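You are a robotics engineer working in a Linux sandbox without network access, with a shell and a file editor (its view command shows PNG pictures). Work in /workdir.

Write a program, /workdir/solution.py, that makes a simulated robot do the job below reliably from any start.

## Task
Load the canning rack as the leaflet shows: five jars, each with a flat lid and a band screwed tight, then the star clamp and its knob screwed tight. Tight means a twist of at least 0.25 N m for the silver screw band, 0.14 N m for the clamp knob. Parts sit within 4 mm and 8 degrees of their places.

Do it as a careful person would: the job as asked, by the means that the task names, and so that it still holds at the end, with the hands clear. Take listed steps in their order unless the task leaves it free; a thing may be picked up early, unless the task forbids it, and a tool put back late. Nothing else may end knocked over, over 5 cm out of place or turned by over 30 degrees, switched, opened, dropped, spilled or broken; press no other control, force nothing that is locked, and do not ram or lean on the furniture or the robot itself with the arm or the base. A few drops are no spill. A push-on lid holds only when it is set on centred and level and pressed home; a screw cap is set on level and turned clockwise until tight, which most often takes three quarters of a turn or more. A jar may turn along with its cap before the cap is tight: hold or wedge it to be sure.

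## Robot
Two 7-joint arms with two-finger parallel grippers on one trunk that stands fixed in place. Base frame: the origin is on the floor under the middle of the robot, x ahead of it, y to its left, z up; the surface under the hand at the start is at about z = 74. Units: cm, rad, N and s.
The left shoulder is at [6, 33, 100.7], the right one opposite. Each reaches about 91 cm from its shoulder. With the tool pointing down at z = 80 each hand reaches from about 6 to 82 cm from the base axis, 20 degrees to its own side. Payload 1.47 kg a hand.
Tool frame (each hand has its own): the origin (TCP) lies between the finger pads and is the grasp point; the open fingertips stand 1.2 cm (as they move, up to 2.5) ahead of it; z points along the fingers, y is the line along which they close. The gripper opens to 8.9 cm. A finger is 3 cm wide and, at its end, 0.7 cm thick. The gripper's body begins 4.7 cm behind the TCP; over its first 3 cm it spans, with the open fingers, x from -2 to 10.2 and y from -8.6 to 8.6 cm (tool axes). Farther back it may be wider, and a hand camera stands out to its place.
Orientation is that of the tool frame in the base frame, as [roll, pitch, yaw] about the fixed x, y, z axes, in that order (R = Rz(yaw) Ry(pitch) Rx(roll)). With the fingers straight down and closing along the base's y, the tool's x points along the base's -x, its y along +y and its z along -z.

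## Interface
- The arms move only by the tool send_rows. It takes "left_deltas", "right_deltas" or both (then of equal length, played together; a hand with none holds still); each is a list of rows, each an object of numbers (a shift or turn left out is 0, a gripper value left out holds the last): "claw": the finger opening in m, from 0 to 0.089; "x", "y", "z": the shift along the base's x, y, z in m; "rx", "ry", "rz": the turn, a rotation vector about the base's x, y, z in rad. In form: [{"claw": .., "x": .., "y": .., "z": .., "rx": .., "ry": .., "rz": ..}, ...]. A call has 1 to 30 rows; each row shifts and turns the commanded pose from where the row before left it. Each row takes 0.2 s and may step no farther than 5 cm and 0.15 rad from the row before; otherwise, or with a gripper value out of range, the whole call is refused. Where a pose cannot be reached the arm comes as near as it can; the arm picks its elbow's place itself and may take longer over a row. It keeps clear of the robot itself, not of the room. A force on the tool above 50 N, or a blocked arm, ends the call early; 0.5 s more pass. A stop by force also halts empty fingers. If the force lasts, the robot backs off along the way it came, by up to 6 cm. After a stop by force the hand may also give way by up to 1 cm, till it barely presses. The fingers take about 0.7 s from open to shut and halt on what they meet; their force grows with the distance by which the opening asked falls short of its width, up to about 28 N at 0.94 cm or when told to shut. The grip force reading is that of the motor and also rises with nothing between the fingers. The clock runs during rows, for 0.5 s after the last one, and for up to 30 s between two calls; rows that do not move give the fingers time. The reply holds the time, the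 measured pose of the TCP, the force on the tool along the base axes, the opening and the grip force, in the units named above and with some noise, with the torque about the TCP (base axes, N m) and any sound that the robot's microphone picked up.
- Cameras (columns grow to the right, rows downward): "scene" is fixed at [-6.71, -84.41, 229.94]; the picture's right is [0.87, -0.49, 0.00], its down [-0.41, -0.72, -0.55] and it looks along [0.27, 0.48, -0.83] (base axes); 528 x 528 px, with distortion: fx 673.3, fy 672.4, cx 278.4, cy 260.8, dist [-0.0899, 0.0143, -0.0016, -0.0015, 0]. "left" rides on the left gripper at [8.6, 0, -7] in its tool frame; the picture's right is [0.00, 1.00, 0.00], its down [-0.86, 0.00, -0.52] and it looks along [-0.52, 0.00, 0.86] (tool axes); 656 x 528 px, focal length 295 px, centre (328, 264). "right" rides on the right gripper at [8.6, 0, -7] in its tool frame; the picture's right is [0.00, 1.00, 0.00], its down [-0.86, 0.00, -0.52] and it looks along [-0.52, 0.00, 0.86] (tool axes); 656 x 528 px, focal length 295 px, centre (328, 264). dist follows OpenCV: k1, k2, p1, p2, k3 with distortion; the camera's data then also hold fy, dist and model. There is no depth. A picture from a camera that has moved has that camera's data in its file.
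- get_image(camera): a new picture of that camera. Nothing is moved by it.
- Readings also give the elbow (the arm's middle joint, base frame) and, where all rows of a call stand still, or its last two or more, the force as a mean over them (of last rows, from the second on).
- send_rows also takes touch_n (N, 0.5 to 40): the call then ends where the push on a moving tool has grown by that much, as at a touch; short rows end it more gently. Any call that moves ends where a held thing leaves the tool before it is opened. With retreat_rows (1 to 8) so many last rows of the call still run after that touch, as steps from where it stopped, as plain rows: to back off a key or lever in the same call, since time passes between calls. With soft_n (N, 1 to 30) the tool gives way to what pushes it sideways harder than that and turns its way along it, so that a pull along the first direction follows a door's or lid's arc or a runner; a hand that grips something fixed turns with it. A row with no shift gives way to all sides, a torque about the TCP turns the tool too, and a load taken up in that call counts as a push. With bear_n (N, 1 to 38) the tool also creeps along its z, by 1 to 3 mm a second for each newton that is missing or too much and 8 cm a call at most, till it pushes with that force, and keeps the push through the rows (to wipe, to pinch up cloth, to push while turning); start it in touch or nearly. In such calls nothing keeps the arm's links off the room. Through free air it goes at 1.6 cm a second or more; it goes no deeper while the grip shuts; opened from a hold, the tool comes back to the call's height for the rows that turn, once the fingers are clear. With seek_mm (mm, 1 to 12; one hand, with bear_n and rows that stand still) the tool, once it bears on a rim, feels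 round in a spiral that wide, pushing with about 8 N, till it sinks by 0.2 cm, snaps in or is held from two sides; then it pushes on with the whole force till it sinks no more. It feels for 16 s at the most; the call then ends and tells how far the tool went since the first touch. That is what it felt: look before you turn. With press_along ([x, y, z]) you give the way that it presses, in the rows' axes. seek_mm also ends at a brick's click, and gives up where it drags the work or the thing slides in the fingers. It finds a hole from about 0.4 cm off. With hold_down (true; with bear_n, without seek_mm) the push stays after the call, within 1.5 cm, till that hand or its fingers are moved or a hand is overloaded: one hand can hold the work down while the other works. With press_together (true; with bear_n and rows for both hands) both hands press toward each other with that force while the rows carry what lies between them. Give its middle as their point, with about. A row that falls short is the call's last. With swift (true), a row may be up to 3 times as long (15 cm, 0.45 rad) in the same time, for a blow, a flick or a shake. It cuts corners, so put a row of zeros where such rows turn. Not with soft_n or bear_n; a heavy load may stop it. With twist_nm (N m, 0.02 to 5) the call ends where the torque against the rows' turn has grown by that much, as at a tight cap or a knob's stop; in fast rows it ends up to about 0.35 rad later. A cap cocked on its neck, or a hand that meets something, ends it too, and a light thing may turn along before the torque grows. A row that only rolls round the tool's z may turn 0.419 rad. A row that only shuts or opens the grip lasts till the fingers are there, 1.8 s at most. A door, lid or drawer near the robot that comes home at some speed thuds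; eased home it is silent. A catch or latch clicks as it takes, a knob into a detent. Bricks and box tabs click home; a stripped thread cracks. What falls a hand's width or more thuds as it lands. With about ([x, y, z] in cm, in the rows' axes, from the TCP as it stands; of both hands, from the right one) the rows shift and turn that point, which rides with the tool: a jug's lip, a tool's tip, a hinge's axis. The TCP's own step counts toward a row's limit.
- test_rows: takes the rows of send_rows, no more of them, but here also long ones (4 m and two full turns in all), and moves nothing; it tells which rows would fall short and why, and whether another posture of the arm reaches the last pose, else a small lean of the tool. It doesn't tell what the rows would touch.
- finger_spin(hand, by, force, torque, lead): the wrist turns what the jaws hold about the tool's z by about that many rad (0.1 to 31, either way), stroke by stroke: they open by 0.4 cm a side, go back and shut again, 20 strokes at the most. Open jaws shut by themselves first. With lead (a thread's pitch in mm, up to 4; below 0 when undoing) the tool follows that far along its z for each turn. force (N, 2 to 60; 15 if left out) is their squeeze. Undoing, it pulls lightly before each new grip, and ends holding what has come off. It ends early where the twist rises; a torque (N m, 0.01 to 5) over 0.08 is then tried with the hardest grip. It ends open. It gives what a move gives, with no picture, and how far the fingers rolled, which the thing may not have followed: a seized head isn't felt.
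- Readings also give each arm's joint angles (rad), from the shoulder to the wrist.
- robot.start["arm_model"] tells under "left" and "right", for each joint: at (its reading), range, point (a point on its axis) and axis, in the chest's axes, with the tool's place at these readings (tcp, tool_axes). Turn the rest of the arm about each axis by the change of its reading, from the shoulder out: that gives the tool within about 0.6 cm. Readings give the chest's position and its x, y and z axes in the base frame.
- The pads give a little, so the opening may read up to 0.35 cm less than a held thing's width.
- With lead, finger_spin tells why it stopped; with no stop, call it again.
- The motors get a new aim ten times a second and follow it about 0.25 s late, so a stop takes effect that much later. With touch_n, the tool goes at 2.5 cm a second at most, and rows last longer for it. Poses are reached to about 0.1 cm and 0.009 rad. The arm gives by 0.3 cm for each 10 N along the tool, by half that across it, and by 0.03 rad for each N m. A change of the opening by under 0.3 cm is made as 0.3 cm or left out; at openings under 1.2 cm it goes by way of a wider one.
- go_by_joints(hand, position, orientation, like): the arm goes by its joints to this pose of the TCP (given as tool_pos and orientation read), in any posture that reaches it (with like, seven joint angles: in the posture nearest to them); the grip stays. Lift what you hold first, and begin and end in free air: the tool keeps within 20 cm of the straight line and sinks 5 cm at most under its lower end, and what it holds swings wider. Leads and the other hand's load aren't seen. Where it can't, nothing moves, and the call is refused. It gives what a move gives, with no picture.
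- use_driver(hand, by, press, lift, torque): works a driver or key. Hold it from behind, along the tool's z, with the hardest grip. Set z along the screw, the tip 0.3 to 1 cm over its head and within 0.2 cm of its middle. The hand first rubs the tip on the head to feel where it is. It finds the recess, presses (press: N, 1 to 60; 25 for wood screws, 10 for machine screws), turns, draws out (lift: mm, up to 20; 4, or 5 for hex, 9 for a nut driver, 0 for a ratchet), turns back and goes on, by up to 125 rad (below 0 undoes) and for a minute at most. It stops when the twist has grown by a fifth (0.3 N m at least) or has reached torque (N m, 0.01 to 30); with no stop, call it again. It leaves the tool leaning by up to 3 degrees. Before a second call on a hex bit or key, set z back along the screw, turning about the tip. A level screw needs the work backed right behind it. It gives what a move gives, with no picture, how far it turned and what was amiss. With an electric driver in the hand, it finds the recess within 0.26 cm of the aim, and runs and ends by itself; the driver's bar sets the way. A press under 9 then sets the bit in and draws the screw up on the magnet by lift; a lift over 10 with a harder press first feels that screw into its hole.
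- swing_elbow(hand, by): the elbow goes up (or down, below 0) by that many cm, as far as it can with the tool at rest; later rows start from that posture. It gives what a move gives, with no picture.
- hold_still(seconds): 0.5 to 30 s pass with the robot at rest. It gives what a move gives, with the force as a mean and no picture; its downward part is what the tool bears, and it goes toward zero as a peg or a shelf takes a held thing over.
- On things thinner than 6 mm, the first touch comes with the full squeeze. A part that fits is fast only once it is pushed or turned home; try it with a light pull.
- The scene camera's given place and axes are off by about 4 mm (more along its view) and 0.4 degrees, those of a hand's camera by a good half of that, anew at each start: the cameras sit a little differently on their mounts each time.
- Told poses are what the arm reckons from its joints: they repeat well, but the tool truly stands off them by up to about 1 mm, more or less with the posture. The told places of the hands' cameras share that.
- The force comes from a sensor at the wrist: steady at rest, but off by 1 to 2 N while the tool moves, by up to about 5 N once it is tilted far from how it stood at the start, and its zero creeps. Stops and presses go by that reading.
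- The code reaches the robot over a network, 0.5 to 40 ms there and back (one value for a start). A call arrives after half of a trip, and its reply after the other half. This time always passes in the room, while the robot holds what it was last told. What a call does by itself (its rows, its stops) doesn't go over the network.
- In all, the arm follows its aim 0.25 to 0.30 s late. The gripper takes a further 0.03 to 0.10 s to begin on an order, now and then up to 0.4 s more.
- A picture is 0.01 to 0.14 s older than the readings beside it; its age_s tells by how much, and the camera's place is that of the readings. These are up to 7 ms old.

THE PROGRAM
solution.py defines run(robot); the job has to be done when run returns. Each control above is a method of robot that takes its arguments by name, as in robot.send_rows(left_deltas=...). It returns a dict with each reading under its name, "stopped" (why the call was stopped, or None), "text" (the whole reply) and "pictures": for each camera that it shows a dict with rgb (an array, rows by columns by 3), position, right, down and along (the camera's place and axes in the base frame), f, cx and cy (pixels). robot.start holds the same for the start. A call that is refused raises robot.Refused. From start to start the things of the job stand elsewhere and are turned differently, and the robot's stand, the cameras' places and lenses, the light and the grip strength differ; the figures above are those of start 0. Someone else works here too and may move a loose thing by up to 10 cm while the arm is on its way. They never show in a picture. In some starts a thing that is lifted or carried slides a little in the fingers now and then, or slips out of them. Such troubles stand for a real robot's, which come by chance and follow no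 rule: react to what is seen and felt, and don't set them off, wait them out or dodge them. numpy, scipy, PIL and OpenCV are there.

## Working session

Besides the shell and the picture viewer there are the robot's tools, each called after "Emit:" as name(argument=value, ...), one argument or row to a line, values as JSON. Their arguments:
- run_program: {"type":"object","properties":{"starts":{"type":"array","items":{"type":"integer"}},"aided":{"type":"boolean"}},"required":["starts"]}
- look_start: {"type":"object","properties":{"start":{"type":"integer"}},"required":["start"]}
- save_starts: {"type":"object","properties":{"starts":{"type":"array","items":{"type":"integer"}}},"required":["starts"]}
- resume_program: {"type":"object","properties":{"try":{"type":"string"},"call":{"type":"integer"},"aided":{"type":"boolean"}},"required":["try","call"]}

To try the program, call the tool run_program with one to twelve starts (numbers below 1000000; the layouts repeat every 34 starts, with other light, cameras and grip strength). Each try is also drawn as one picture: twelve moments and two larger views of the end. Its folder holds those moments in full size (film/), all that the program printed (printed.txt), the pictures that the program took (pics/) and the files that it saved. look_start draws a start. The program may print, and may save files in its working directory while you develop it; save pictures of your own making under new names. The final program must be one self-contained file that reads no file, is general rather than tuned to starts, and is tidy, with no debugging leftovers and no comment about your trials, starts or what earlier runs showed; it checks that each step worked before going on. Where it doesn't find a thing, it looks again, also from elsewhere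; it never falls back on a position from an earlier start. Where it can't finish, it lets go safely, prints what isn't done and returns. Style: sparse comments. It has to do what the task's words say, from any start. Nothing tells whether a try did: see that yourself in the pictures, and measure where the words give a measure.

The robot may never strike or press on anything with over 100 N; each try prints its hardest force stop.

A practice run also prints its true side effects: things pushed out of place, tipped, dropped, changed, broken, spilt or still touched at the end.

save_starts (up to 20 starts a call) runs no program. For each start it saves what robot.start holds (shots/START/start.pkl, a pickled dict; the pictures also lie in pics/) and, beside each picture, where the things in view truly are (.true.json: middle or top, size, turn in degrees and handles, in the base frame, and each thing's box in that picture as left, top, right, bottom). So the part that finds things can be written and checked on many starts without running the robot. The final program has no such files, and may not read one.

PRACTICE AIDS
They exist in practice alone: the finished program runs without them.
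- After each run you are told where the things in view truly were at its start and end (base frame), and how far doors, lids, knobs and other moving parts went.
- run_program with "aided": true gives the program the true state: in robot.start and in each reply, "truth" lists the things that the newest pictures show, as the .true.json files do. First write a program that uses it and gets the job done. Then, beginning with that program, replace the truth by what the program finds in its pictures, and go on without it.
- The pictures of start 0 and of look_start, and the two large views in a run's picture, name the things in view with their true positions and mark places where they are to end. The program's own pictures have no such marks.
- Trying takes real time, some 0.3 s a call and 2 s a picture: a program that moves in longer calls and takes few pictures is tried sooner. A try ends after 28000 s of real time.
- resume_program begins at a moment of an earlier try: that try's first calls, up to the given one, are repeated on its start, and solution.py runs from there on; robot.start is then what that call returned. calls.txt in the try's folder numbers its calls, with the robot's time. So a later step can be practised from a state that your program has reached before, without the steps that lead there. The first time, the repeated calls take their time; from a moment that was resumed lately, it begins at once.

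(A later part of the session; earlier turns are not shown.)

Emit:
run_program(
  starts=[69,70,72,73,74,75,76,78,79,80,81,82],
  aided=true,
)

```text
start 69: the program ran to its end; ended at 1114 s after 642 calls; force stops 0; side effects: none; picture: runs/024_start69/film.png
truly, at the start (base frame, cm): round canning rack middle [49.2, 10.1, 79.6], turned 90.0 degrees; open strawberry jam jar middle [37.7, 31.7, 77.6], turned 174.0 degrees; flat gold lid middle [64.4, -8.3, 76.0], turned -94.0 degrees; open strawberry jam jar middle [67.9, 15.8, 77.6], turned -95.0 degrees; flat gold lid middle [63.8, -16.5, 76.0], turned -94.0 degrees; open strawberry jam jar middle [40.4, 43.0, 77.6], turned 159.0 degrees; flat gold lid middle [63.3, -24.6, 76.0], turned -94.0 degrees; open strawberry jam jar middle [45.7, 31.3, 77.6], turned -87.0 degrees; flat gold lid middle [56.3, -11.8, 76.0], turned -94.0 degrees; open strawberry jam jar middle [43.8, 54.3, 77.6], turned -58.0 degrees; flat gold lid middle [55.8, -20.0, 76.0], turned -94.0 degrees; blue star clamp middle [61.8, 39.4, 77.0], turned -50.0 degrees; silver screw band middle [45.2, -26.8, 74.7], turned -153.0 degrees; silver screw band middle [43.0, -36.1, 74.7], turned 63.0 degrees; silver screw band middle [33.6, -25.3, 74.7], turned 109.0 degrees; silver screw band middle [38.8, -6.7, 74.7], turned -104.0 degrees
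truly, at the end (base frame, cm): round canning rack middle [49.2, 10.1, 79.6], turned 90.0 degrees; open strawberry jam jar middle [46.8, 17.3, 78.3], turned 157.0 degrees; flat gold lid middle [55.4, 14.5, 81.8], turned -89.0 degrees; open strawberry jam jar middle [55.3, 14.5, 78.3], turned -130.0 degrees; flat gold lid middle [46.8, 17.3, 81.8], turned -57.0 degrees; open strawberry jam jar middle [46.8, 2.8, 78.3], turned 91.0 degrees; flat gold lid middle [41.6, 10.1, 81.8], turned -56.0 degrees; open strawberry jam jar middle [55.3, 5.6, 78.3], turned -141.0 degrees; flat gold lid middle [55.3, 5.6, 81.8], turned -91.0 degrees; open strawberry jam jar middle [41.6, 10.0, 78.3], turned -157.0 degrees; flat gold lid middle [46.8, 2.9, 81.8], turned -76.0 degrees; blue star clamp middle [49.5, 10.3, 83.0], turned -55.0 degrees; silver screw band middle [46.8, 17.3, 81.5], turned -109.0 degrees; silver screw band middle [41.6, 10.0, 81.5], turned 96.0 degrees; silver screw band middle [46.8, 2.8, 81.5], turned 94.0 degrees; silver screw band middle [55.3, 14.5, 81.5], turned -94.0 degrees
The knob at station 6 is tight: 0.20 N m
The rack is loaded.

start 70: the program ran to its end; ended at 315 s after 223 calls; force stops 0; side effects: none; picture: runs/024_start70/film.png
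truly, at the start (base frame, cm): round canning rack middle [58.1, 26.9, 79.6], turned 171.0 degrees; open strawberry jam jar middle [57.9, 66.0, 77.6], turned -94.0 degrees; flat gold lid middle [67.3, -0.3, 76.0], turned -90.0 degrees; open strawberry jam jar middle [40.3, 42.0, 77.6], turned -103.0 degrees; flat gold lid middle [67.3, -8.5, 76.0], turned -90.0 degrees; open strawberry jam jar middle [48.7, 62.2, 77.6], turned -36.0 degrees; flat gold lid middle [67.3, -16.7, 76.0], turned -90.0 degrees; open strawberry jam jar middle [40.0, 30.3, 77.6], turned 6.0 degrees; flat gold lid middle [59.5, -4.4, 76.0], turned -90.0 degrees; open strawberry jam jar middle [47.6, 53.0, 77.6], turned -92.0 degrees; flat gold lid middle [59.5, -12.6, 76.0], turned -90.0 degrees; blue star clamp middle [63.2, 52.1, 77.0], turned -68.0 degrees; silver screw band middle [41.2, 2.2, 74.7], turned 94.0 degrees; silver screw band middle [47.4, -8.4, 74.7], turned 130.0 degrees; silver screw band middle [37.4, -16.6, 74.7], turned 96.0 degrees; silver screw band middle [59.0, -30.6, 74.7], turned 117.0 degrees
truly, at the end (base frame, cm): round canning rack middle [58.1, 26.9, 79.6], turned 171.0 degrees; open strawberry jam jar middle [50.7, 25.8, 78.3], turned 179.0 degrees; flat gold lid middle [67.3, -0.3, 76.0], turned -90.0 degrees; open strawberry jam jar middle [63.4, 32.3, 78.3], turned -67.0 degrees; flat gold lid middle [67.3, -8.5, 76.0], turned -90.0 degrees; open strawberry jam jar middle [54.7, 33.7, 78.3], turned -69.0 degrees; open strawberry jam jar middle [64.8, 23.7, 78.3], turned 1.0 degrees; flat gold lid middle [59.5, -4.4, 76.0], turned -90.0 degrees; open strawberry jam jar middle [56.9, 19.6, 78.3], turned -103.0 degrees; flat gold lid middle [59.5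, -12.6, 76.0], turned -90.0 degrees; blue star clamp middle [63.2, 52.1, 77.0], turned -68.0 degrees; silver screw band middle [41.2, 2.2, 74.7], turned 94.0 degrees; silver screw band middle [47.4, -8.4, 74.7], turned 130.0 degrees; silver screw band middle [37.4, -16.6, 74.7], turned 96.0 degrees; silver screw band middle [59.0, -30.6, 74.7], turned 117.0 degrees; silver screw band middle [49.8, 3.3, 74.7], turned -130.0 degrees
Trouble: the left arm did not arrive (None)
Trouble: the left arm did not arrive (None)
Trouble: the left arm did not arrive (None)
Trouble: the left arm did not arrive (None)
Trouble: the left arm did not arrive (None)
Trouble: the left arm did not arrive (None)
Trouble: the left arm did not arrive (None)
Trouble: the left arm did not arrive (None)
Trouble: the left arm did not arrive (None)
Trouble: the left arm did not arrive (None)
Trouble: the left arm did not arrive (None)
Not done: the lid at station 1
Not done: the lid at station 2
Not done: the lid at station 5
Not done: the lid at station 3
Not done: the lid at station 4
Not done: the band at station 1
Not done: the band at station 2
Not done: the band at station 5
Not done: the band at station 3
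Not done: the band at station 4
Not done: the star at station 6
Not done: the knob at station 6

start 72: the program ran to its end; ended at 1236 s after 712 calls; force stops 0; side effects: none; picture: runs/024_start72/film.png
truly, at the start (base frame, cm): round canning rack middle [51.7, 8.4, 79.6], turned -89.0 degrees; open strawberry jam jar middle [43.3, 25.2, 77.6], turned 156.0 degrees; flat gold lid middle [68.4, -9.5, 76.0], turned -86.0 degrees; open strawberry jam jar middle [45.4, 37.1, 77.6], turned -71.0 degrees; flat gold lid middle [68.9, -17.6, 76.0], turned -86.0 degrees; open strawberry jam jar middle [39.2, 61.3, 77.6], turned 140.0 degrees; flat gold lid middle [69.5, -25.8, 76.0], turned -86.0 degrees; open strawberry jam jar middle [75.8, 20.6, 77.6], turned -174.0 degrees; flat gold lid middle [60.9, -14.1, 76.0], turned -86.0 degrees; open strawberry jam jar middle [45.2, 46.9, 77.6], turned 144.0 degrees; flat gold lid middle [61.4, -22.2, 76.0], turned -86.0 degrees; blue star clamp middle [66.8, 40.2, 77.0], turned -89.0 degrees; silver screw band middle [48.2, -11.5, 74.7], turned -100.0 degrees; silver screw band middle [59.3, -36.6, 74.7], turned -149.0 degrees; silver screw band middle [49.6, -28.2, 74.7], turned 13.0 degrees; silver screw band middle [51.0, -20.2, 74.7], turned -85.0 degrees
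truly, at the end (base frame, cm): round canning rack middle [51.7, 8.5, 79.6], turned -89.0 degrees; open strawberry jam jar middle [59.3, 8.7, 78.3], turned 138.0 degrees; flat gold lid middle [59.3, 8.7, 81.8], turned -67.0 degrees; open strawberry jam jar middle [54.3, 1.4, 78.3], turned -170.0 degrees; flat gold lid middle [53.8, 15.6, 81.8], turned -68.0 degrees; open strawberry jam jar middle [45.7, 3.8, 78.3], turned 69.0 degrees; flat gold lid middle [45.4, 12.6, 81.8], turned -54.0 degrees; open strawberry jam jar middle [45.5, 12.7, 78.3], turned 162.0 degrees; flat gold lid middle [54.4, 1.4, 81.8], turned -65.0 degrees; open strawberry jam jar middle [53.8, 15.6, 78.3], turned 67.0 degrees; flat gold lid middle [45.8, 3.8, 81.8], turned -63.0 degrees; blue star clamp middle [52.2, 8.4, 83.0], turned -89.0 degrees; silver screw band middle [59.3, 8.7, 81.5], turned -90.0 degrees; silver screw band middle [45.5, 12.7, 81.5], turned -155.0 degrees; silver screw band middle [45.7, 3.8, 81.5], turned 35.0 degrees; silver screw band middle [54.3, 1.4, 81.5], turned -82.0 degrees
Trouble: the jar is no longer under the hand
Trouble: the jar is gone from its place
The knob at station 6 is tight: 0.20 N m
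The rack is loaded.

start 73: the program ran to its end; ended at 590 s after 371 calls; force stops 0; side effects: none; picture: runs/024_start73/film.png
truly, at the start (base frame, cm): round canning rack middle [52.1, 9.5, 79.6], turned -91.0 degrees; open strawberry jam jar middle [35.8, 24.9, 77.6], turned -81.0 degrees; flat gold lid middle [62.3, -10.3, 76.0], turned -90.0 degrees; open strawberry jam jar middle [41.7, 43.2, 77.6], turned -157.0 degrees; flat gold lid middle [62.3, -18.5, 76.0], turned -90.0 degrees; open strawberry jam jar middle [32.4, 50.1, 77.6], turned 79.0 degrees; flat gold lid middle [62.3, -26.7, 76.0], turned -90.0 degrees; open strawberry jam jar middle [37.3, 33.6, 77.6], turned -93.0 degrees; flat gold lid middle [54.5, -14.4, 76.0], turned -90.0 degrees; open strawberry jam jar middle [44.0, 57.8, 77.6], turned -88.0 degrees; flat gold lid middle [54.5, -22.6, 76.0], turned -90.0 degrees; blue star clamp middle [61.4, 42.0, 77.0], turned -22.0 degrees; silver screw band middle [35.8, 13.0, 74.7], turned 166.0 degrees; silver screw band middle [35.8, -26.0, 74.7], turned -10.0 degrees; silver screw band middle [44.3, -21.9, 74.7], turned -155.0 degrees; silver screw band middle [39.9, -10.9, 74.7], turned -106.0 degrees
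truly, at the end (base frame, cm): round canning rack middle [52.1, 9.5, 79.6], turned -91.0 degrees; open strawberry jam jar middle [30.2, 21.9, 76.9], turned -56.0 degrees; open strawberry jam jar middle [54.5, 16.7, 78.3], turned 140.0 degrees; open strawberry jam jar middle [54.3, 2.5, 78.3], turned -32.0 degrees; open strawberry jam jar middle [59.6, 9.5, 78.3], turned -110.0 degrees; flat gold lid middle [54.5, -14.4, 76.0], turned -90.0 degrees; open strawberry jam jar middle [46.1, 14.1, 78.3], turned -95.0 degrees; flat gold lid middle [54.5, -22.6, 76.0], turned -90.0 degrees; blue star clamp middle [61.4, 42.0, 77.0], turned -22.0 degrees; silver screw band middle [35.8, 13.0, 74.7], turned 166.0 degrees; silver screw band middle [35.8, -26.0, 74.7], turned -10.0 degrees; silver screw band middle [44.3, -21.9, 74.7], turned -155.0 degrees; silver screw band middle [39.9, -10.9, 74.7], turned -106.0 degrees; silver screw band middle [42.0, -41.1, 74.7], turned 165.0 degrees; clamp knob middle [56.3, 29.3, 75.1], turned 49.0 degrees; clamp rest middle [61.2, 41.6, 75.1], turned -58.0 degrees
Trouble: the left arm did not arrive (stopped in row 4 (left hand): the held thing left the tool; the commanded pose is now the measured one)
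Not in sight: jar
Trouble: the jar is no longer under the hand
Trouble: the jar has been moved
Not in sight: jar
Trouble: no jar is in sight
Not in sight: jar
Trouble: no jar is in sight
Not in sight: jar
Trouble: no jar is in sight
Not in sight: jar
Trouble: no jar is in sight
Not in sight: jar
Trouble: no jar is in sight
Not in sight: jar
Trouble: no jar is in sight
Not done: the jar at station 4
Not done: the lid at station 1
Not done: the lid at station 2
Not done: the lid at station 5
Not done: the lid at station 3
Not done: the lid at station 4
Not done: the band at station 1
Not done: the band at station 2
Not done: the band at station 5
Not done: the band at station 3
Not done: the band at station 4
Not done: the star at station 6
Not done: the knob at station 6

start 74: the program ran to its end; ended at 458 s after 314 calls; force stops 0; side effects: none; picture: runs/024_start74/film.png
truly, at the start (base frame, cm): round canning rack middle [60.8, 14.1, 79.6], turned 86.0 degrees; open strawberry jam jar middle [42.2, 30.4, 77.6], turned 33.0 degrees; flat gold lid middle [68.0, -4.9, 76.0], turned -88.0 degrees; open strawberry jam jar middle [46.4, 48.2, 77.6], turned 36.0 degrees; flat gold lid middle [68.2, -13.1, 76.0], turned -88.0 degrees; open strawberry jam jar middle [43.9, 65.8, 77.6], turned 179.0 degrees; flat gold lid middle [68.4, -21.3, 76.0], turned -88.0 degrees; open strawberry jam jar middle [50.9, 38.1, 77.6], turned -90.0 degrees; flat gold lid middle [60.3, -9.2, 76.0], turned -88.0 degrees; open strawberry jam jar middle [52.9, 59.8, 77.6], turned 101.0 degrees; flat gold lid middle [60.5, -17.4, 76.0], turned -88.0 degrees; blue star clamp middle [68.4, 48.5, 77.0], turned -34.0 degrees; silver screw band middle [40.1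, 12.9, 74.7], turned 22.0 degrees; silver screw band middle [43.0, -4.1, 74.7], turned -66.0 degrees; silver screw band middle [41.1, -20.3, 74.7], turned 118.0 degrees; silver screw band middle [55.4, -31.5, 74.7], turned 80.0 degrees
truly, at the end (base frame, cm): round canning rack middle [60.8, 14.1, 79.6], turned 86.0 degrees; open strawberry jam jar middle [66.4, 9.3, 78.3], turned -13.0 degrees; flat gold lid middle [66.5, 9.3, 81.8], turned -79.0 degrees; open strawberry jam jar middle [58.9, 21.5, 78.3], turned -2.0 degrees; flat gold lid middle [59.0, 21.4, 82.3], turned -49.0 degrees; open strawberry jam jar middle [53.2, 14.8, 78.3], turned 68.0 degrees; flat gold lid middle [57.9, 7.2, 81.8], turned -61.0 degrees; open strawberry jam jar middle [67.1, 18.2, 78.3], turned -110.0 degrees; flat gold lid middle [67.2, 18.2, 81.8], turned -64.0 degrees; open strawberry jam jar middle [57.9, 7.2, 78.3], turned -49.0 degrees; flat gold lid middle [59.0, 21.5, 81.8], turned -58.0 degrees; blue star clamp middle [68.4, 48.5, 77.0], turned -34.0 degrees; silver screw band middle [40.1, 12.9, 74.7], turned 22.0 degrees; silver screw band middle [43.0, -4.1, 74.7], turned -66.0 degrees; silver screw band middle [41.1, -20.3, 74.7], turned 118.0 degrees; silver screw band middle [55.4, -31.5, 74.7], turned 80.0 degrees
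Trouble: the lid is not on its jar
Not in sight: lid
Trouble: the lid is out of reach
Trouble: the lid is out of reach
Trouble: the lid is out of reach
Trouble: the lid is out of reach
Trouble: the lid is out of reach
Trouble: the lid is out of reach
Not done: the lid at station 3
Not done: the band at station 1
Not done: the band at station 5
Not done: the band at station 2
Not done: the band at station 4
Not done: the band at station 3
Not done: the star at station 6
Not done: the knob at station 6

start 75: the program ran to its end; ended at 298 s after 209 calls; force stops 0; side effects: none; picture: runs/024_start75/film.png
truly, at the start (base frame, cm): round canning rack middle [61.6, 9.1, 79.6], turned -175.0 degrees; open strawberry jam jar middle [44.3, 22.9, 77.6], turned -68.0 degrees; flat gold lid middle [73.7, -11.2, 76.0], turned -89.0 degrees; open strawberry jam jar middle [49.0, 43.3, 77.6], turned -117.0 degrees; flat gold lid middle [73.9, -19.4, 76.0], turned -89.0 degrees; open strawberry jam jar middle [43.5, 54.7, 77.6], turned -132.0 degrees; flat gold lid middle [74.0, -27.6, 76.0], turned -89.0 degrees; open strawberry jam jar middle [55.7, 29.0, 77.6], turned -176.0 degrees; flat gold lid middle [66.0, -15.5, 76.0], turned -89.0 degrees; open strawberry jam jar middle [58.1, 59.2, 77.6], turned -60.0 degrees; flat gold lid middle [66.1, -23.7, 76.0], turned -89.0 degrees; blue star clamp middle [72.3, 41.0, 77.0], turned -58.0 degrees; silver screw band middle [44.4, -5.0, 74.7], turned -175.0 degrees; silver screw band middle [50.1, -13.5, 74.7], turned 91.0 degrees; silver screw band middle [51.6, -22.9, 74.7], turned 15.0 degrees; silver screw band middle [43.4, 3.8, 74.7], turned -155.0 degrees
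truly, at the end (base frame, cm): round canning rack middle [61.6, 9.1, 79.6], turned -175.0 degrees; open strawberry jam jar middle [65.6, 15.6, 78.3], turned -58.0 degrees; flat gold lid middle [68.9, 7.4, 81.8], turned -64.0 degrees; open strawberry jam jar middle [62.2, 1.7, 78.3], turned 137.0 degrees; flat gold lid middle [73.9, -19.4, 76.0], turned -89.0 degrees; open strawberry jam jar middle [56.7, 14.8, 78.3], turned -147.0 degrees; flat gold lid middle [74.0, -27.6, 76.0], turned -89.0 degrees; open strawberry jam jar middle [68.8, 7.4, 78.3], turned 166.0 degrees; flat gold lid middle [66.0, -15.5, 76.0], turned -89.0 degrees; open strawberry jam jar middle [54.7, 6.2, 78.3], turned -128.0 degrees; flat gold lid middle [66.1, -23.7, 76.0], turned -89.0 degrees; blue star clamp middle [72.3, 41.0, 77.0], turned -58.0 degrees; silver screw band middle [44.4, -5.0, 74.7], turned -175.0 degrees; silver screw band middle [50.1, -13.5, 74.7], turned 91.0 degrees; silver screw band middle [51.6, -22.9, 74.7], turned 15.0 degrees; silver screw band middle [43.4, 3.8, 74.7], turned -155.0 degrees
Trouble: the left arm did not arrive (None)
Trouble: the left arm did not arrive (None)
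Trouble: the left arm did not arrive (None)
Trouble: the left arm did not arrive (None)
Trouble: the left arm did not arrive (None)
Trouble: the left arm did not arrive (None)
Not done: the lid at station 2
Not done: the lid at station 5
Not done: the lid at station 3
Not done: the lid at station 4
Not done: the band at station 1
Not done: the band at station 2
Not done: the band at station 5
Not done: the band at station 3
Not done: the band at station 4
Not done: the star at station 6
Not done: the knob at station 6

start 76: the program ran to its end; ended at 1219 s after 728 calls; force stops 0; side effects: none; picture: runs/024_start76/film.png
truly, at the start (base frame, cm): round canning rack middle [68.0, 7.5, 79.6], turned -1.0 degrees; open strawberry jam jar middle [50.3, 21.8, 77.6], turned -162.0 degrees; flat gold lid middle [76.9, -11.8, 76.0], turned -94.0 degrees; open strawberry jam jar middle [59.1, 31.3, 77.6], turned -18.0 degrees; flat gold lid middle [76.3, -20.0, 76.0], turned -94.0 degrees; open strawberry jam jar middle [51.6, 45.6, 77.6], turned 24.0 degrees; flat gold lid middle [75.8, -28.2, 76.0], turned -94.0 degrees; open strawberry jam jar middle [49.5, 9.6, 77.6], turned -3.0 degrees; flat gold lid middle [68.8, -15.4, 76.0], turned -94.0 degrees; open strawberry jam jar middle [60.6, 41.8, 77.6], turned -93.0 degrees; flat gold lid middle [68.3, -23.6, 76.0], turned -94.0 degrees; blue star clamp middle [81.7, 40.4, 77.0], turned -90.0 degrees; silver screw band middle [46.4, -0.9, 74.7], turned -87.0 degrees; silver screw band middle [49.5, -14.4, 74.7], turned -82.0 degrees; silver screw band middle [57.8, -34.9, 74.7], turned -148.0 degrees; silver screw band middle [58.3, -12.4, 74.7], turned 6.0 degrees
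truly, at the end (base frame, cm): round canning rack middle [68.0, 7.5, 79.6], turned -1.0 degrees; open strawberry jam jar middle [72.2, 1.4, 78.3], turned 167.0 degrees; flat gold lid middle [75.1, 9.9, 81.8], turned -79.0 degrees; open strawberry jam jar middle [68.0, 15.1, 78.3], turned -54.0 degrees; flat gold lid middle [68.0, 15.1, 81.8], turned -28.0 degrees; open strawberry jam jar middle [60.8, 9.9, 78.3], turned 39.0 degrees; flat gold lid middle [60.7, 9.9, 81.8], turned -75.0 degrees; open strawberry jam jar middle [75.1, 9.9, 78.3], turned -13.0 degrees; flat gold lid middle [72.1, 1.5, 81.8], turned -107.0 degrees; open strawberry jam jar middle [63.5, 1.4, 78.3], turned -125.0 degrees; flat gold lid middle [63.6, 1.4, 81.8], turned -81.0 degrees; blue star clamp middle [68.3, 7.2, 83.0], turned -145.0 degrees; silver screw band middle [72.2, 1.4, 81.5], turned -93.0 degrees; silver screw band middle [68.0, 15.1, 81.5], turned -85.0 degrees; silver screw band middle [60.8, 9.9, 81.5], turned -148.0 degrees; silver screw band middle [75.1, 9.9, 81.5], turned 3.0 degrees
Trouble: the lid was not gripped
Trouble: the lid has been moved
The knob at station 6 is tight: 0.23 N m
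The rack is loaded.

start 78: the program ran to its end; ended at 443 s after 307 calls; force stops 0; side effects: none; picture: runs/024_start78/film.png
truly, at the start (base frame, cm): round canning rack middle [55.5, 10.0, 79.6], turned -90.0 degrees; open strawberry jam jar middle [48.1, 26.7, 77.6], turned -132.0 degrees; flat gold lid middle [67.4, -9.5, 76.0], turned -90.0 degrees; open strawberry jam jar middle [36.9, 33.5, 77.6], turned 118.0 degrees; flat gold lid middle [67.3, -17.7, 76.0], turned -90.0 degrees; open strawberry jam jar middle [42.1, 58.4, 77.6], turned 152.0 degrees; flat gold lid middle [67.3, -25.9, 76.0], turned -90.0 degrees; open strawberry jam jar middle [39.6, 17.7, 77.6], turned -88.0 degrees; flat gold lid middle [59.5, -13.6, 76.0], turned -90.0 degrees; open strawberry jam jar middle [46.8, 41.2, 77.6], turned 89.0 degrees; flat gold lid middle [59.5, -21.8, 76.0], turned -90.0 degrees; blue star clamp middle [65.8, 33.6, 77.0], turned -64.0 degrees; silver screw band middle [40.3, -7.5, 74.7], turned 13.0 degrees; silver screw band middle [53.2, -40.9, 74.7], turned 42.0 degrees; silver screw band middle [39.9, -19.5, 74.7], turned 132.0 degrees; silver screw band middle [43.6, -29.6, 74.7], turned 177.0 degrees
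truly, at the end (base frame, cm): round canning rack middle [55.5, 10.0, 79.6], turned -90.0 degrees; open strawberry jam jar middle [63.0, 10.1, 78.3], turned -145.0 degrees; flat gold lid middle [57.9, 2.9, 81.8], turned -71.0 degrees; open strawberry jam jar middle [49.4, 5.7, 78.3], turned 90.0 degrees; flat gold lid middle [57.9, 17.3, 81.8], turned -79.0 degrees; open strawberry jam jar middle [49.4, 14.4, 78.3], turned 146.0 degrees; open strawberry jam jar middle [57.9, 2.8, 78.3], turned -145.0 degrees; flat gold lid middle [63.0, 10.1, 81.8], turned -70.0 degrees; open strawberry jam jar middle [57.8, 17.2, 78.3], turned 35.0 degrees; flat gold lid middle [59.5, -21.8, 76.0], turned -90.0 degrees; blue star clamp middle [65.8, 33.6, 77.0], turned -64.0 degrees; silver screw band middle [40.3, -7.5, 74.7], turned 13.0 degrees; silver screw band middle [53.2, -40.9, 74.7], turned 42.0 degrees; silver screw band middle [39.9, -19.5, 74.7], turned 132.0 degrees; silver screw band middle [43.6, -29.6, 74.7], turned 177.0 degrees; silver screw band middle [49.3, -11.3, 74.7], turned -149.0 degrees
Trouble: the right arm did not arrive (stopped in row 6 (right hand): the held thing left the tool; the commanded pose is now the measured one)
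Trouble: the fingers met something above the lid
Trouble: the lid was not gripped
Trouble: the left arm did not arrive (None)
Trouble: the left arm did not arrive (None)
Trouble: the left arm did not arrive (None)
Trouble: the left arm did not arrive (None)
Trouble: the left arm did not arrive (None)
Trouble: the left arm did not arrive (None)
Not done: the lid at station 4
Not done: the lid at station 3
Not done: the band at station 1
Not done: the band at station 5
Not done: the band at station 2
Not done: the band at station 4
Not done: the band at station 3
Not done: the star at station 6
Not done: the knob at station 6

start 79: the program ran to its end; ended at 302 s after 228 calls; force stops 0; side effects: none; picture: runs/024_start79/film.png
truly, at the start (base frame, cm): round canning rack middle [62.7, 19.2, 79.6], turned -168.0 degrees; open strawberry jam jar middle [47.1, 42.2, 77.6], turned 121.0 degrees; flat gold lid middle [70.3, 0.0, 76.0], turned -90.0 degrees; open strawberry jam jar middle [48.6, 52.2, 77.6], turned -56.0 degrees; flat gold lid middle [70.3, -8.2, 76.0], turned -90.0 degrees; open strawberry jam jar middle [43.0, 66.8, 77.6], turned -168.0 degrees; flat gold lid middle [70.3, -16.4, 76.0], turned -90.0 degrees; open strawberry jam jar middle [40.8, 13.7, 77.6], turned -11.0 degrees; flat gold lid middle [62.5, -4.1, 76.0], turned -90.0 degrees; open strawberry jam jar middle [37.9, 49.9, 77.6], turned 6.0 degrees; flat gold lid middle [62.5, -12.3, 76.0], turned -90.0 degrees; blue star clamp middle [68.8, 50.0, 77.0], turned -20.0 degrees; silver screw band middle [41.7, 0.9, 74.7], turned -92.0 degrees; silver screw band middle [43.7, -21.4, 74.7], turned 130.0 degrees; silver screw band middle [51.9, -9.7, 74.7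], turned -179.0 degrees; silver screw band middle [52.3, 0.5, 74.7], turned -109.0 degrees
truly, at the end (base frame, cm): round canning rack middle [62.7, 19.2, 79.6], turned -168.0 degrees; open strawberry jam jar middle [65.7, 26.2, 78.3], turned -175.0 degrees; flat gold lid middle [70.3, 0.0, 76.0], turned -90.0 degrees; open strawberry jam jar middle [64.2, 11.8, 78.3], turned -170.0 degrees; flat gold lid middle [70.3, -8.2, 76.0], turned -90.0 degrees; open strawberry jam jar middle [56.1, 15.4, 78.3], turned 116.0 degrees; flat gold lid middle [70.3, -16.4, 76.0], turned -90.0 degrees; open strawberry jam jar middle [70.1, 18.5, 78.3], turned 5.0 degrees; flat gold lid middle [62.5, -4.1, 76.0], turned -90.0 degrees; open strawberry jam jar middle [57.1, 24.3, 78.3], turned -3.0 degrees; flat gold lid middle [62.5, -12.3, 76.0], turned -90.0 degrees; blue star clamp middle [68.8, 50.0, 77.0], turned -20.0 degrees; silver screw band middle [41.7, 0.9, 74.7], turned -92.0 degrees; silver screw band middle [43.7, -21.4, 74.7], turned 130.0 degrees; silver screw band middle [51.9, -9.7, 74.7], turned -179.0 degrees; silver screw band middle [52.3, 0.5, 74.7], turned -109.0 degrees
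Trouble: the jar is no longer under the hand
Trouble: the jar has been moved
Trouble: the left arm did not arrive (None)
Trouble: the left arm did not arrive (None)
Trouble: the left arm did not arrive (None)
Trouble: the left arm did not arrive (None)
Trouble: the left arm did not arrive (None)
Trouble: the left arm did not arrive (None)
Trouble: the left arm did not arrive (None)
Trouble: the left arm did not arrive (None)
Trouble: the left arm did not arrive (None)
Trouble: the left arm did not arrive (None)
Trouble: the left arm did not arrive (None)
Not done: the lid at station 1
Not done: the lid at station 2
Not done: the lid at station 5
Not done: the lid at station 3
Not done: the lid at station 4
Not done: the band at station 1
Not done: the band at station 2
Not done: the band at station 5
Not done: the band at station 3
Not done: the band at station 4
Not done: the star at station 6
Not done: the knob at station 6

start 80: the program ran to its end; ended at 1144 s after 741 calls; force stops 0; side effects: none; picture: runs/024_start80/film.png
truly, at the start (base frame, cm): round canning rack middle [56.0, 9.3, 79.6], turned -87.0 degrees; open strawberry jam jar middle [49.2, 27.8, 77.6], turned -65.0 degrees; flat gold lid middle [70.6, -9.9, 76.0], turned -91.0 degrees; open strawberry jam jar middle [40.1, 37.2, 77.6], turned 65.0 degrees; flat gold lid middle [70.5, -18.1, 76.0], turned -91.0 degrees; open strawberry jam jar middle [41.7, 55.4, 77.6], turned 80.0 degrees; flat gold lid middle [70.4, -26.3, 76.0], turned -91.0 degrees; open strawberry jam jar middle [40.2, 26.4, 77.6], turned -170.0 degrees; flat gold lid middle [62.7, -13.9, 76.0], turned -91.0 degrees; open strawberry jam jar middle [48.6, 46.2, 77.6], turned 28.0 degrees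; flat gold lid middle [62.7, -22.1, 76.0], turned -91.0 degrees; blue star clamp middle [64.0, 42.0, 77.0], turned -49.0 degrees; silver screw band middle [38.0, -7.0, 74.7], turned -110.0 degrees; silver screw band middle [48.7, -8.9, 74.7], turned -167.0 degrees; silver screw band middle [40.4, -21.2, 74.7], turned -100.0 degrees; silver screw band middle [52.7, -20.5, 74.7], turned 19.0 degrees
truly, at the end (base frame, cm): round canning rack middle [55.9, 9.3, 79.6], turned -87.0 degrees; open strawberry jam jar middle [63.5, 9.7, 78.3], turned -92.0 degrees; flat gold lid middle [63.5, 9.7, 81.8], turned -83.0 degrees; open strawberry jam jar middle [57.8, 16.5, 78.3], turned 11.0 degrees; flat gold lid middle [57.8, 16.5, 81.8], turned -62.0 degrees; open strawberry jam jar middle [49.6, 13.3, 78.3], turned 75.0 degrees; flat gold lid middle [49.6, 13.4, 81.8], turned -77.0 degrees; open strawberry jam jar middle [58.7, 2.2, 78.3], turned 109.0 degrees; flat gold lid middle [58.7, 2.2, 81.8], turned -65.0 degrees; open strawberry jam jar middle [50.0, 4.5, 78.3], turned -34.0 degrees; flat gold lid middle [50.0, 4.6, 81.8], turned -77.0 degrees; blue star clamp middle [56.3, 9.3, 83.0], turned -87.0 degrees; silver screw band middle [58.7, 2.2, 81.5], turned -109.0 degrees; silver screw band middle [63.5, 9.7, 81.5], turned -164.0 degrees; silver screw band middle [57.8, 16.5, 81.5], turned -102.0 degrees; silver screw band middle [50.0, 4.5, 81.5], turned 20.0 degrees
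Trouble: the jar is no longer under the hand
Trouble: the jar has been moved
Trouble: the knob is not between the fingers
Trouble: the knob has come off
Not in sight: knob
Trouble: no knob is in sight
Not in sight: knob
Trouble: no knob is in sight
Not in sight: knob
Trouble: no knob is in sight
Not in sight: knob
Trouble: no knob is in sight
Not done: the knob at station 6

start 81: the program ran to its end; ended at 293 s after 200 calls; force stops 0; side effects: none; picture: runs/024_start81/film.png
truly, at the start (base frame, cm): round canning rack middle [60.9, 19.8, 79.6], turned 82.0 degrees; open strawberry jam jar middle [40.4, 28.5, 77.6], turned -97.0 degrees; flat gold lid middle [66.5, -4.7, 76.0], turned -80.0 degrees; open strawberry jam jar middle [39.4, 48.7, 77.6], turned -100.0 degrees; flat gold lid middle [67.9, -12.8, 76.0], turned -80.0 degrees; open strawberry jam jar middle [46.4, 39.2, 77.6], turned -82.0 degrees; flat gold lid middle [69.3, -20.9, 76.0], turned -80.0 degrees; open strawberry jam jar middle [40.1, 64.2, 77.6], turned -97.0 degrees; flat gold lid middle [59.5, -10.1, 76.0], turned -80.0 degrees; open strawberry jam jar middle [50.7, 53.0, 77.6], turned -92.0 degrees; flat gold lid middle [60.9, -18.2, 76.0], turned -80.0 degrees; blue star clamp middle [68.7, 51.3, 77.0], turned -44.0 degrees; silver screw band middle [43.2, 15.1, 74.7], turned 77.0 degrees; silver screw band middle [40.0, -10.1, 74.7], turned -158.0 degrees; silver screw band middle [40.5, -20.4, 74.7], turned 85.0 degrees; silver screw band middle [44.4, -0.8, 74.7], turned -64.0 degrees
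truly, at the end (base frame, cm): round canning rack middle [60.9, 19.8, 79.6], turned 82.0 degrees; open strawberry jam jar middle [66.2, 14.6, 78.3], turned -141.0 degrees; flat gold lid middle [66.5, -4.7, 76.0], turned -80.0 degrees; open strawberry jam jar middle [57.6, 13.1, 78.3], turned -123.0 degrees; flat gold lid middle [67.9, -12.8, 76.0], turned -80.0 degrees; open strawberry jam jar middle [67.5, 23.3, 78.3], turned -99.0 degrees; flat gold lid middle [69.3, -20.9, 76.0], turned -80.0 degrees; open strawberry jam jar middle [53.4, 20.7, 78.3], turned 150.0 degrees; flat gold lid middle [59.5, -10.1, 76.0], turned -80.0 degrees; open strawberry jam jar middle [59.6, 27.1, 78.3], turned -133.0 degrees; flat gold lid middle [60.9, -18.2, 76.0], turned -80.0 degrees; blue star clamp middle [68.7, 51.3, 77.0], turned -44.0 degrees; silver screw band middle [43.2, 15.1, 74.7], turned 77.0 degrees; silver screw band middle [40.0, -10.1, 74.7], turned -158.0 degrees; silver screw band middle [40.5, -20.4, 74.7], turned 85.0 degrees; silver screw band middle [44.4, -0.8, 74.7], turned -64.0 degrees
Trouble: the left arm did not arrive (None)
Trouble: the left arm did not arrive (None)
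Trouble: the left arm did not arrive (None)
Trouble: the left arm did not arrive (None)
Trouble: the left arm did not arrive (None)
Trouble: the left arm did not arrive (None)
Not done: the lid at station 1
Not done: the lid at station 5
Not done: the lid at station 2
Not done: the lid at station 4
Not done: the lid at station 3
Not done: the band at station 1
Not done: the band at station 5
Not done: the band at station 2
Not done: the band at station 4
Not done: the band at station 3
Not done: the star at station 6
Not done: the knob at station 6

start 82: the program ran to its end; ended at 339 s after 222 calls; force stops 0; side effects: none; picture: runs/024_start82/film.png
truly, at the start (base frame, cm): round canning rack middle [61.2, 10.9, 79.6], turned 100.0 degrees; open strawberry jam jar middle [42.0, 33.8, 77.6], turned -136.0 degrees; flat gold lid middle [68.4, -10.1, 76.0], turned -66.0 degrees; open strawberry jam jar middle [37.9, 44.6, 77.6], turned -111.0 degrees; flat gold lid middle [71.7, -17.6, 76.0], turned -66.0 degrees; open strawberry jam jar middle [43.2, 58.7, 77.6], turned 165.0 degrees; flat gold lid middle [75.0, -25.1, 76.0], turned -66.0 degrees; open strawberry jam jar middle [50.9, 33.1, 77.6], turned -90.0 degrees; flat gold lid middle [62.9, -17.0, 76.0], turned -66.0 degrees; open strawberry jam jar middle [48.0, 45.6, 77.6], turned -94.0 degrees; flat gold lid middle [66.2, -24.5, 76.0], turned -66.0 degrees; blue star clamp middle [68.7, 40.3, 77.0], turned -36.0 degrees; silver screw band middle [41.2, -11.1, 74.7], turned 84.0 degrees; silver screw band middle [41.5, 0.4, 74.7], turned 72.0 degrees; silver screw band middle [40.3, -35.7, 74.7], turned -3.0 degrees; silver screw band middle [49.9, -12.9, 74.7], turned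 109.0 degrees
truly, at the end (base frame, cm): round canning rack middle [61.2, 10.9, 79.6], turned 100.0 degrees; open strawberry jam jar middle [66.5, 16.4, 78.3], turned -84.0 degrees; flat gold lid middle [68.0, 7.7, 81.8], turned -58.0 degrees; open strawberry jam jar middle [57.8, 17.7, 78.3], turned -131.0 degrees; flat gold lid middle [71.7, -17.6, 76.0], turned -66.0 degrees; open strawberry jam jar middle [53.9, 9.8, 78.3], turned 76.0 degrees; flat gold lid middle [75.0, -25.1, 76.0], turned -66.0 degrees; open strawberry jam jar middle [68.0, 7.7, 78.3], turned -113.0 degrees; flat gold lid middle [51.6, 17.2, 76.4], turned -116.0 degrees; open strawberry jam jar middle [60.1, 3.7, 78.3], turned -145.0 degrees; flat gold lid middle [66.2, -24.5, 76.0], turned -66.0 degrees; blue star clamp middle [68.7, 40.3, 77.0], turned -36.0 degrees; silver screw band middle [41.2, -11.1, 74.7], turned 84.0 degrees; silver screw band middle [41.5, 0.4, 74.7], turned 72.0 degrees; silver screw band middle [40.3, -35.7, 74.7], turned -3.0 degrees; silver screw band middle [49.9, -12.9, 74.7], turned 109.0 degrees
Trouble: the left arm did not arrive (stopped in row 12 (left hand): the held thing left the tool; the commanded pose is now the measured one)
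Not in sight: lid
Trouble: the lid is out of reach
Trouble: the lid is out of reach
Trouble: the lid is out of reach
Trouble: the lid is out of reach
Trouble: the lid is out of reach
Not done: the lid at station 2
Not done: the lid at station 5
Not done: the lid at station 3
Not done: the lid at station 4
Not done: the band at station 1
Not done: the band at station 2
Not done: the band at station 5
Not done: the band at station 3
Not done: the band at station 4
Not done: the star at station 6
Not done: the knob at station 6
```

```bash
cd /workdir
for s in 70 75 78 79 81; do echo "--- $s"; grep -B2 -m1 "did not arrive (None)" runs/024_start$s/log.txt | sed -E "s/ F \[[^]]*\] Tz [-0-9.]*//" | cut -c1-330; done
```

```text
--- 70
153 l t251 n7  p [66.2, 2.36, 89.93] o [3.138, 0.0, -1.192] g 6.24 0.0 j7 -0.293 left hand out of reach, approached as far as the arm can: row 3 (row 3: joint 1 at its end (1 is at the shoulder); short by 2.7 cm and 0.0 rad)
154 l t251 n4  p [66.37, 1.89, 87.99] o [-3.136, -0.002, -1.194] g 6.24 0.2 j7 -0.283 left hand out of reach, approached as far as the arm can: row 1 (row 1: joint 1 at its end (1 is at the shoulder); short by 1.5 cm and 0.0 rad)
Trouble: the left arm did not arrive (None)
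--- 75
158 l t251 n7  p [60.63, -11.42, 90.13] o [3.138, -0.3, -0.681] g 6.23 0.0 j7 0.571 left hand out of reach, approached as far as the arm can: row 2 (row 2: joint 1 at its end (1 is at the shoulder); short by 3.3 cm and 0.0 rad)
159 l t252 n4  p [60.65, -11.39, 89.97] o [3.14, -0.3, -0.681] g 6.23 0.1 j7 0.572 left hand out of reach, approached as far as the arm can: row 1 (row 1: joint 1 at its end (1 is at the shoulder); short by 4.0 cm and 0.0 rad)
Trouble: the left arm did not arrive (None)
--- 78
265 l t400 n13  p [50.63, -12.37, 90.17] o [3.136, -0.345, -0.084] g 6.17 0.1 j7 1.464 left hand out of reach, approached as far as the arm can: row 9 (row 9: joint 1 at its end (1 is at the shoulder); short by 1.1 cm and 0.017 rad)
266 l t401 n4  p [50.64, -12.34, 90.17] o [3.138, -0.345, -0.084] g 6.17 0.1 j7 1.464 left hand out of reach, approached as far as the arm can: row 1 (row 1: joint 1 at its end (1 is at the shoulder); short by 3.1 cm and 0.052 rad)
Trouble: the left arm did not arrive (None)
--- 79
156 l t238 n7  p [60.77, -2.95, 89.99] o [3.136, -0.004, -0.578] g 6.15 0.1 j7 0.496 left hand out of reach, approached as far as the arm can: row 3 (row 3: joint 1 at its end (1 is at the shoulder); short by 2.0 cm and 0.0 rad)
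157 l t239 n4  p [61.11, -3.02, 88.37] o [3.138, -0.004, -0.578] g 6.21 0.0 j7 0.494 left hand out of reach, approached as far as the arm can: row 1 (row 1: joint 1 at its end (1 is at the shoulder); short by 1.8 cm and 0.0 rad)
Trouble: the left arm did not arrive (None)
--- 81
153 l t249 n7  p [55.41, -6.6, 89.98] o [-3.14, -0.009, -0.681] g 6.21 0.0 j7 0.546 left hand out of reach, approached as far as the arm can: row 2 (row 2: joint 1 at its end (1 is at the shoulder); short by 2.7 cm and 0.0 rad)
154 l t250 n4  p [55.53, -6.59, 89.76] o [-3.14, -0.009, -0.679] g 6.21 0.0 j7 0.545 left hand out of reach, approached as far as the arm can: row 1 (row 1: joint 1 at its end (1 is at the shoulder); short by 3.7 cm and 0.0 rad)
Trouble: the left arm did not arrive (None)
```

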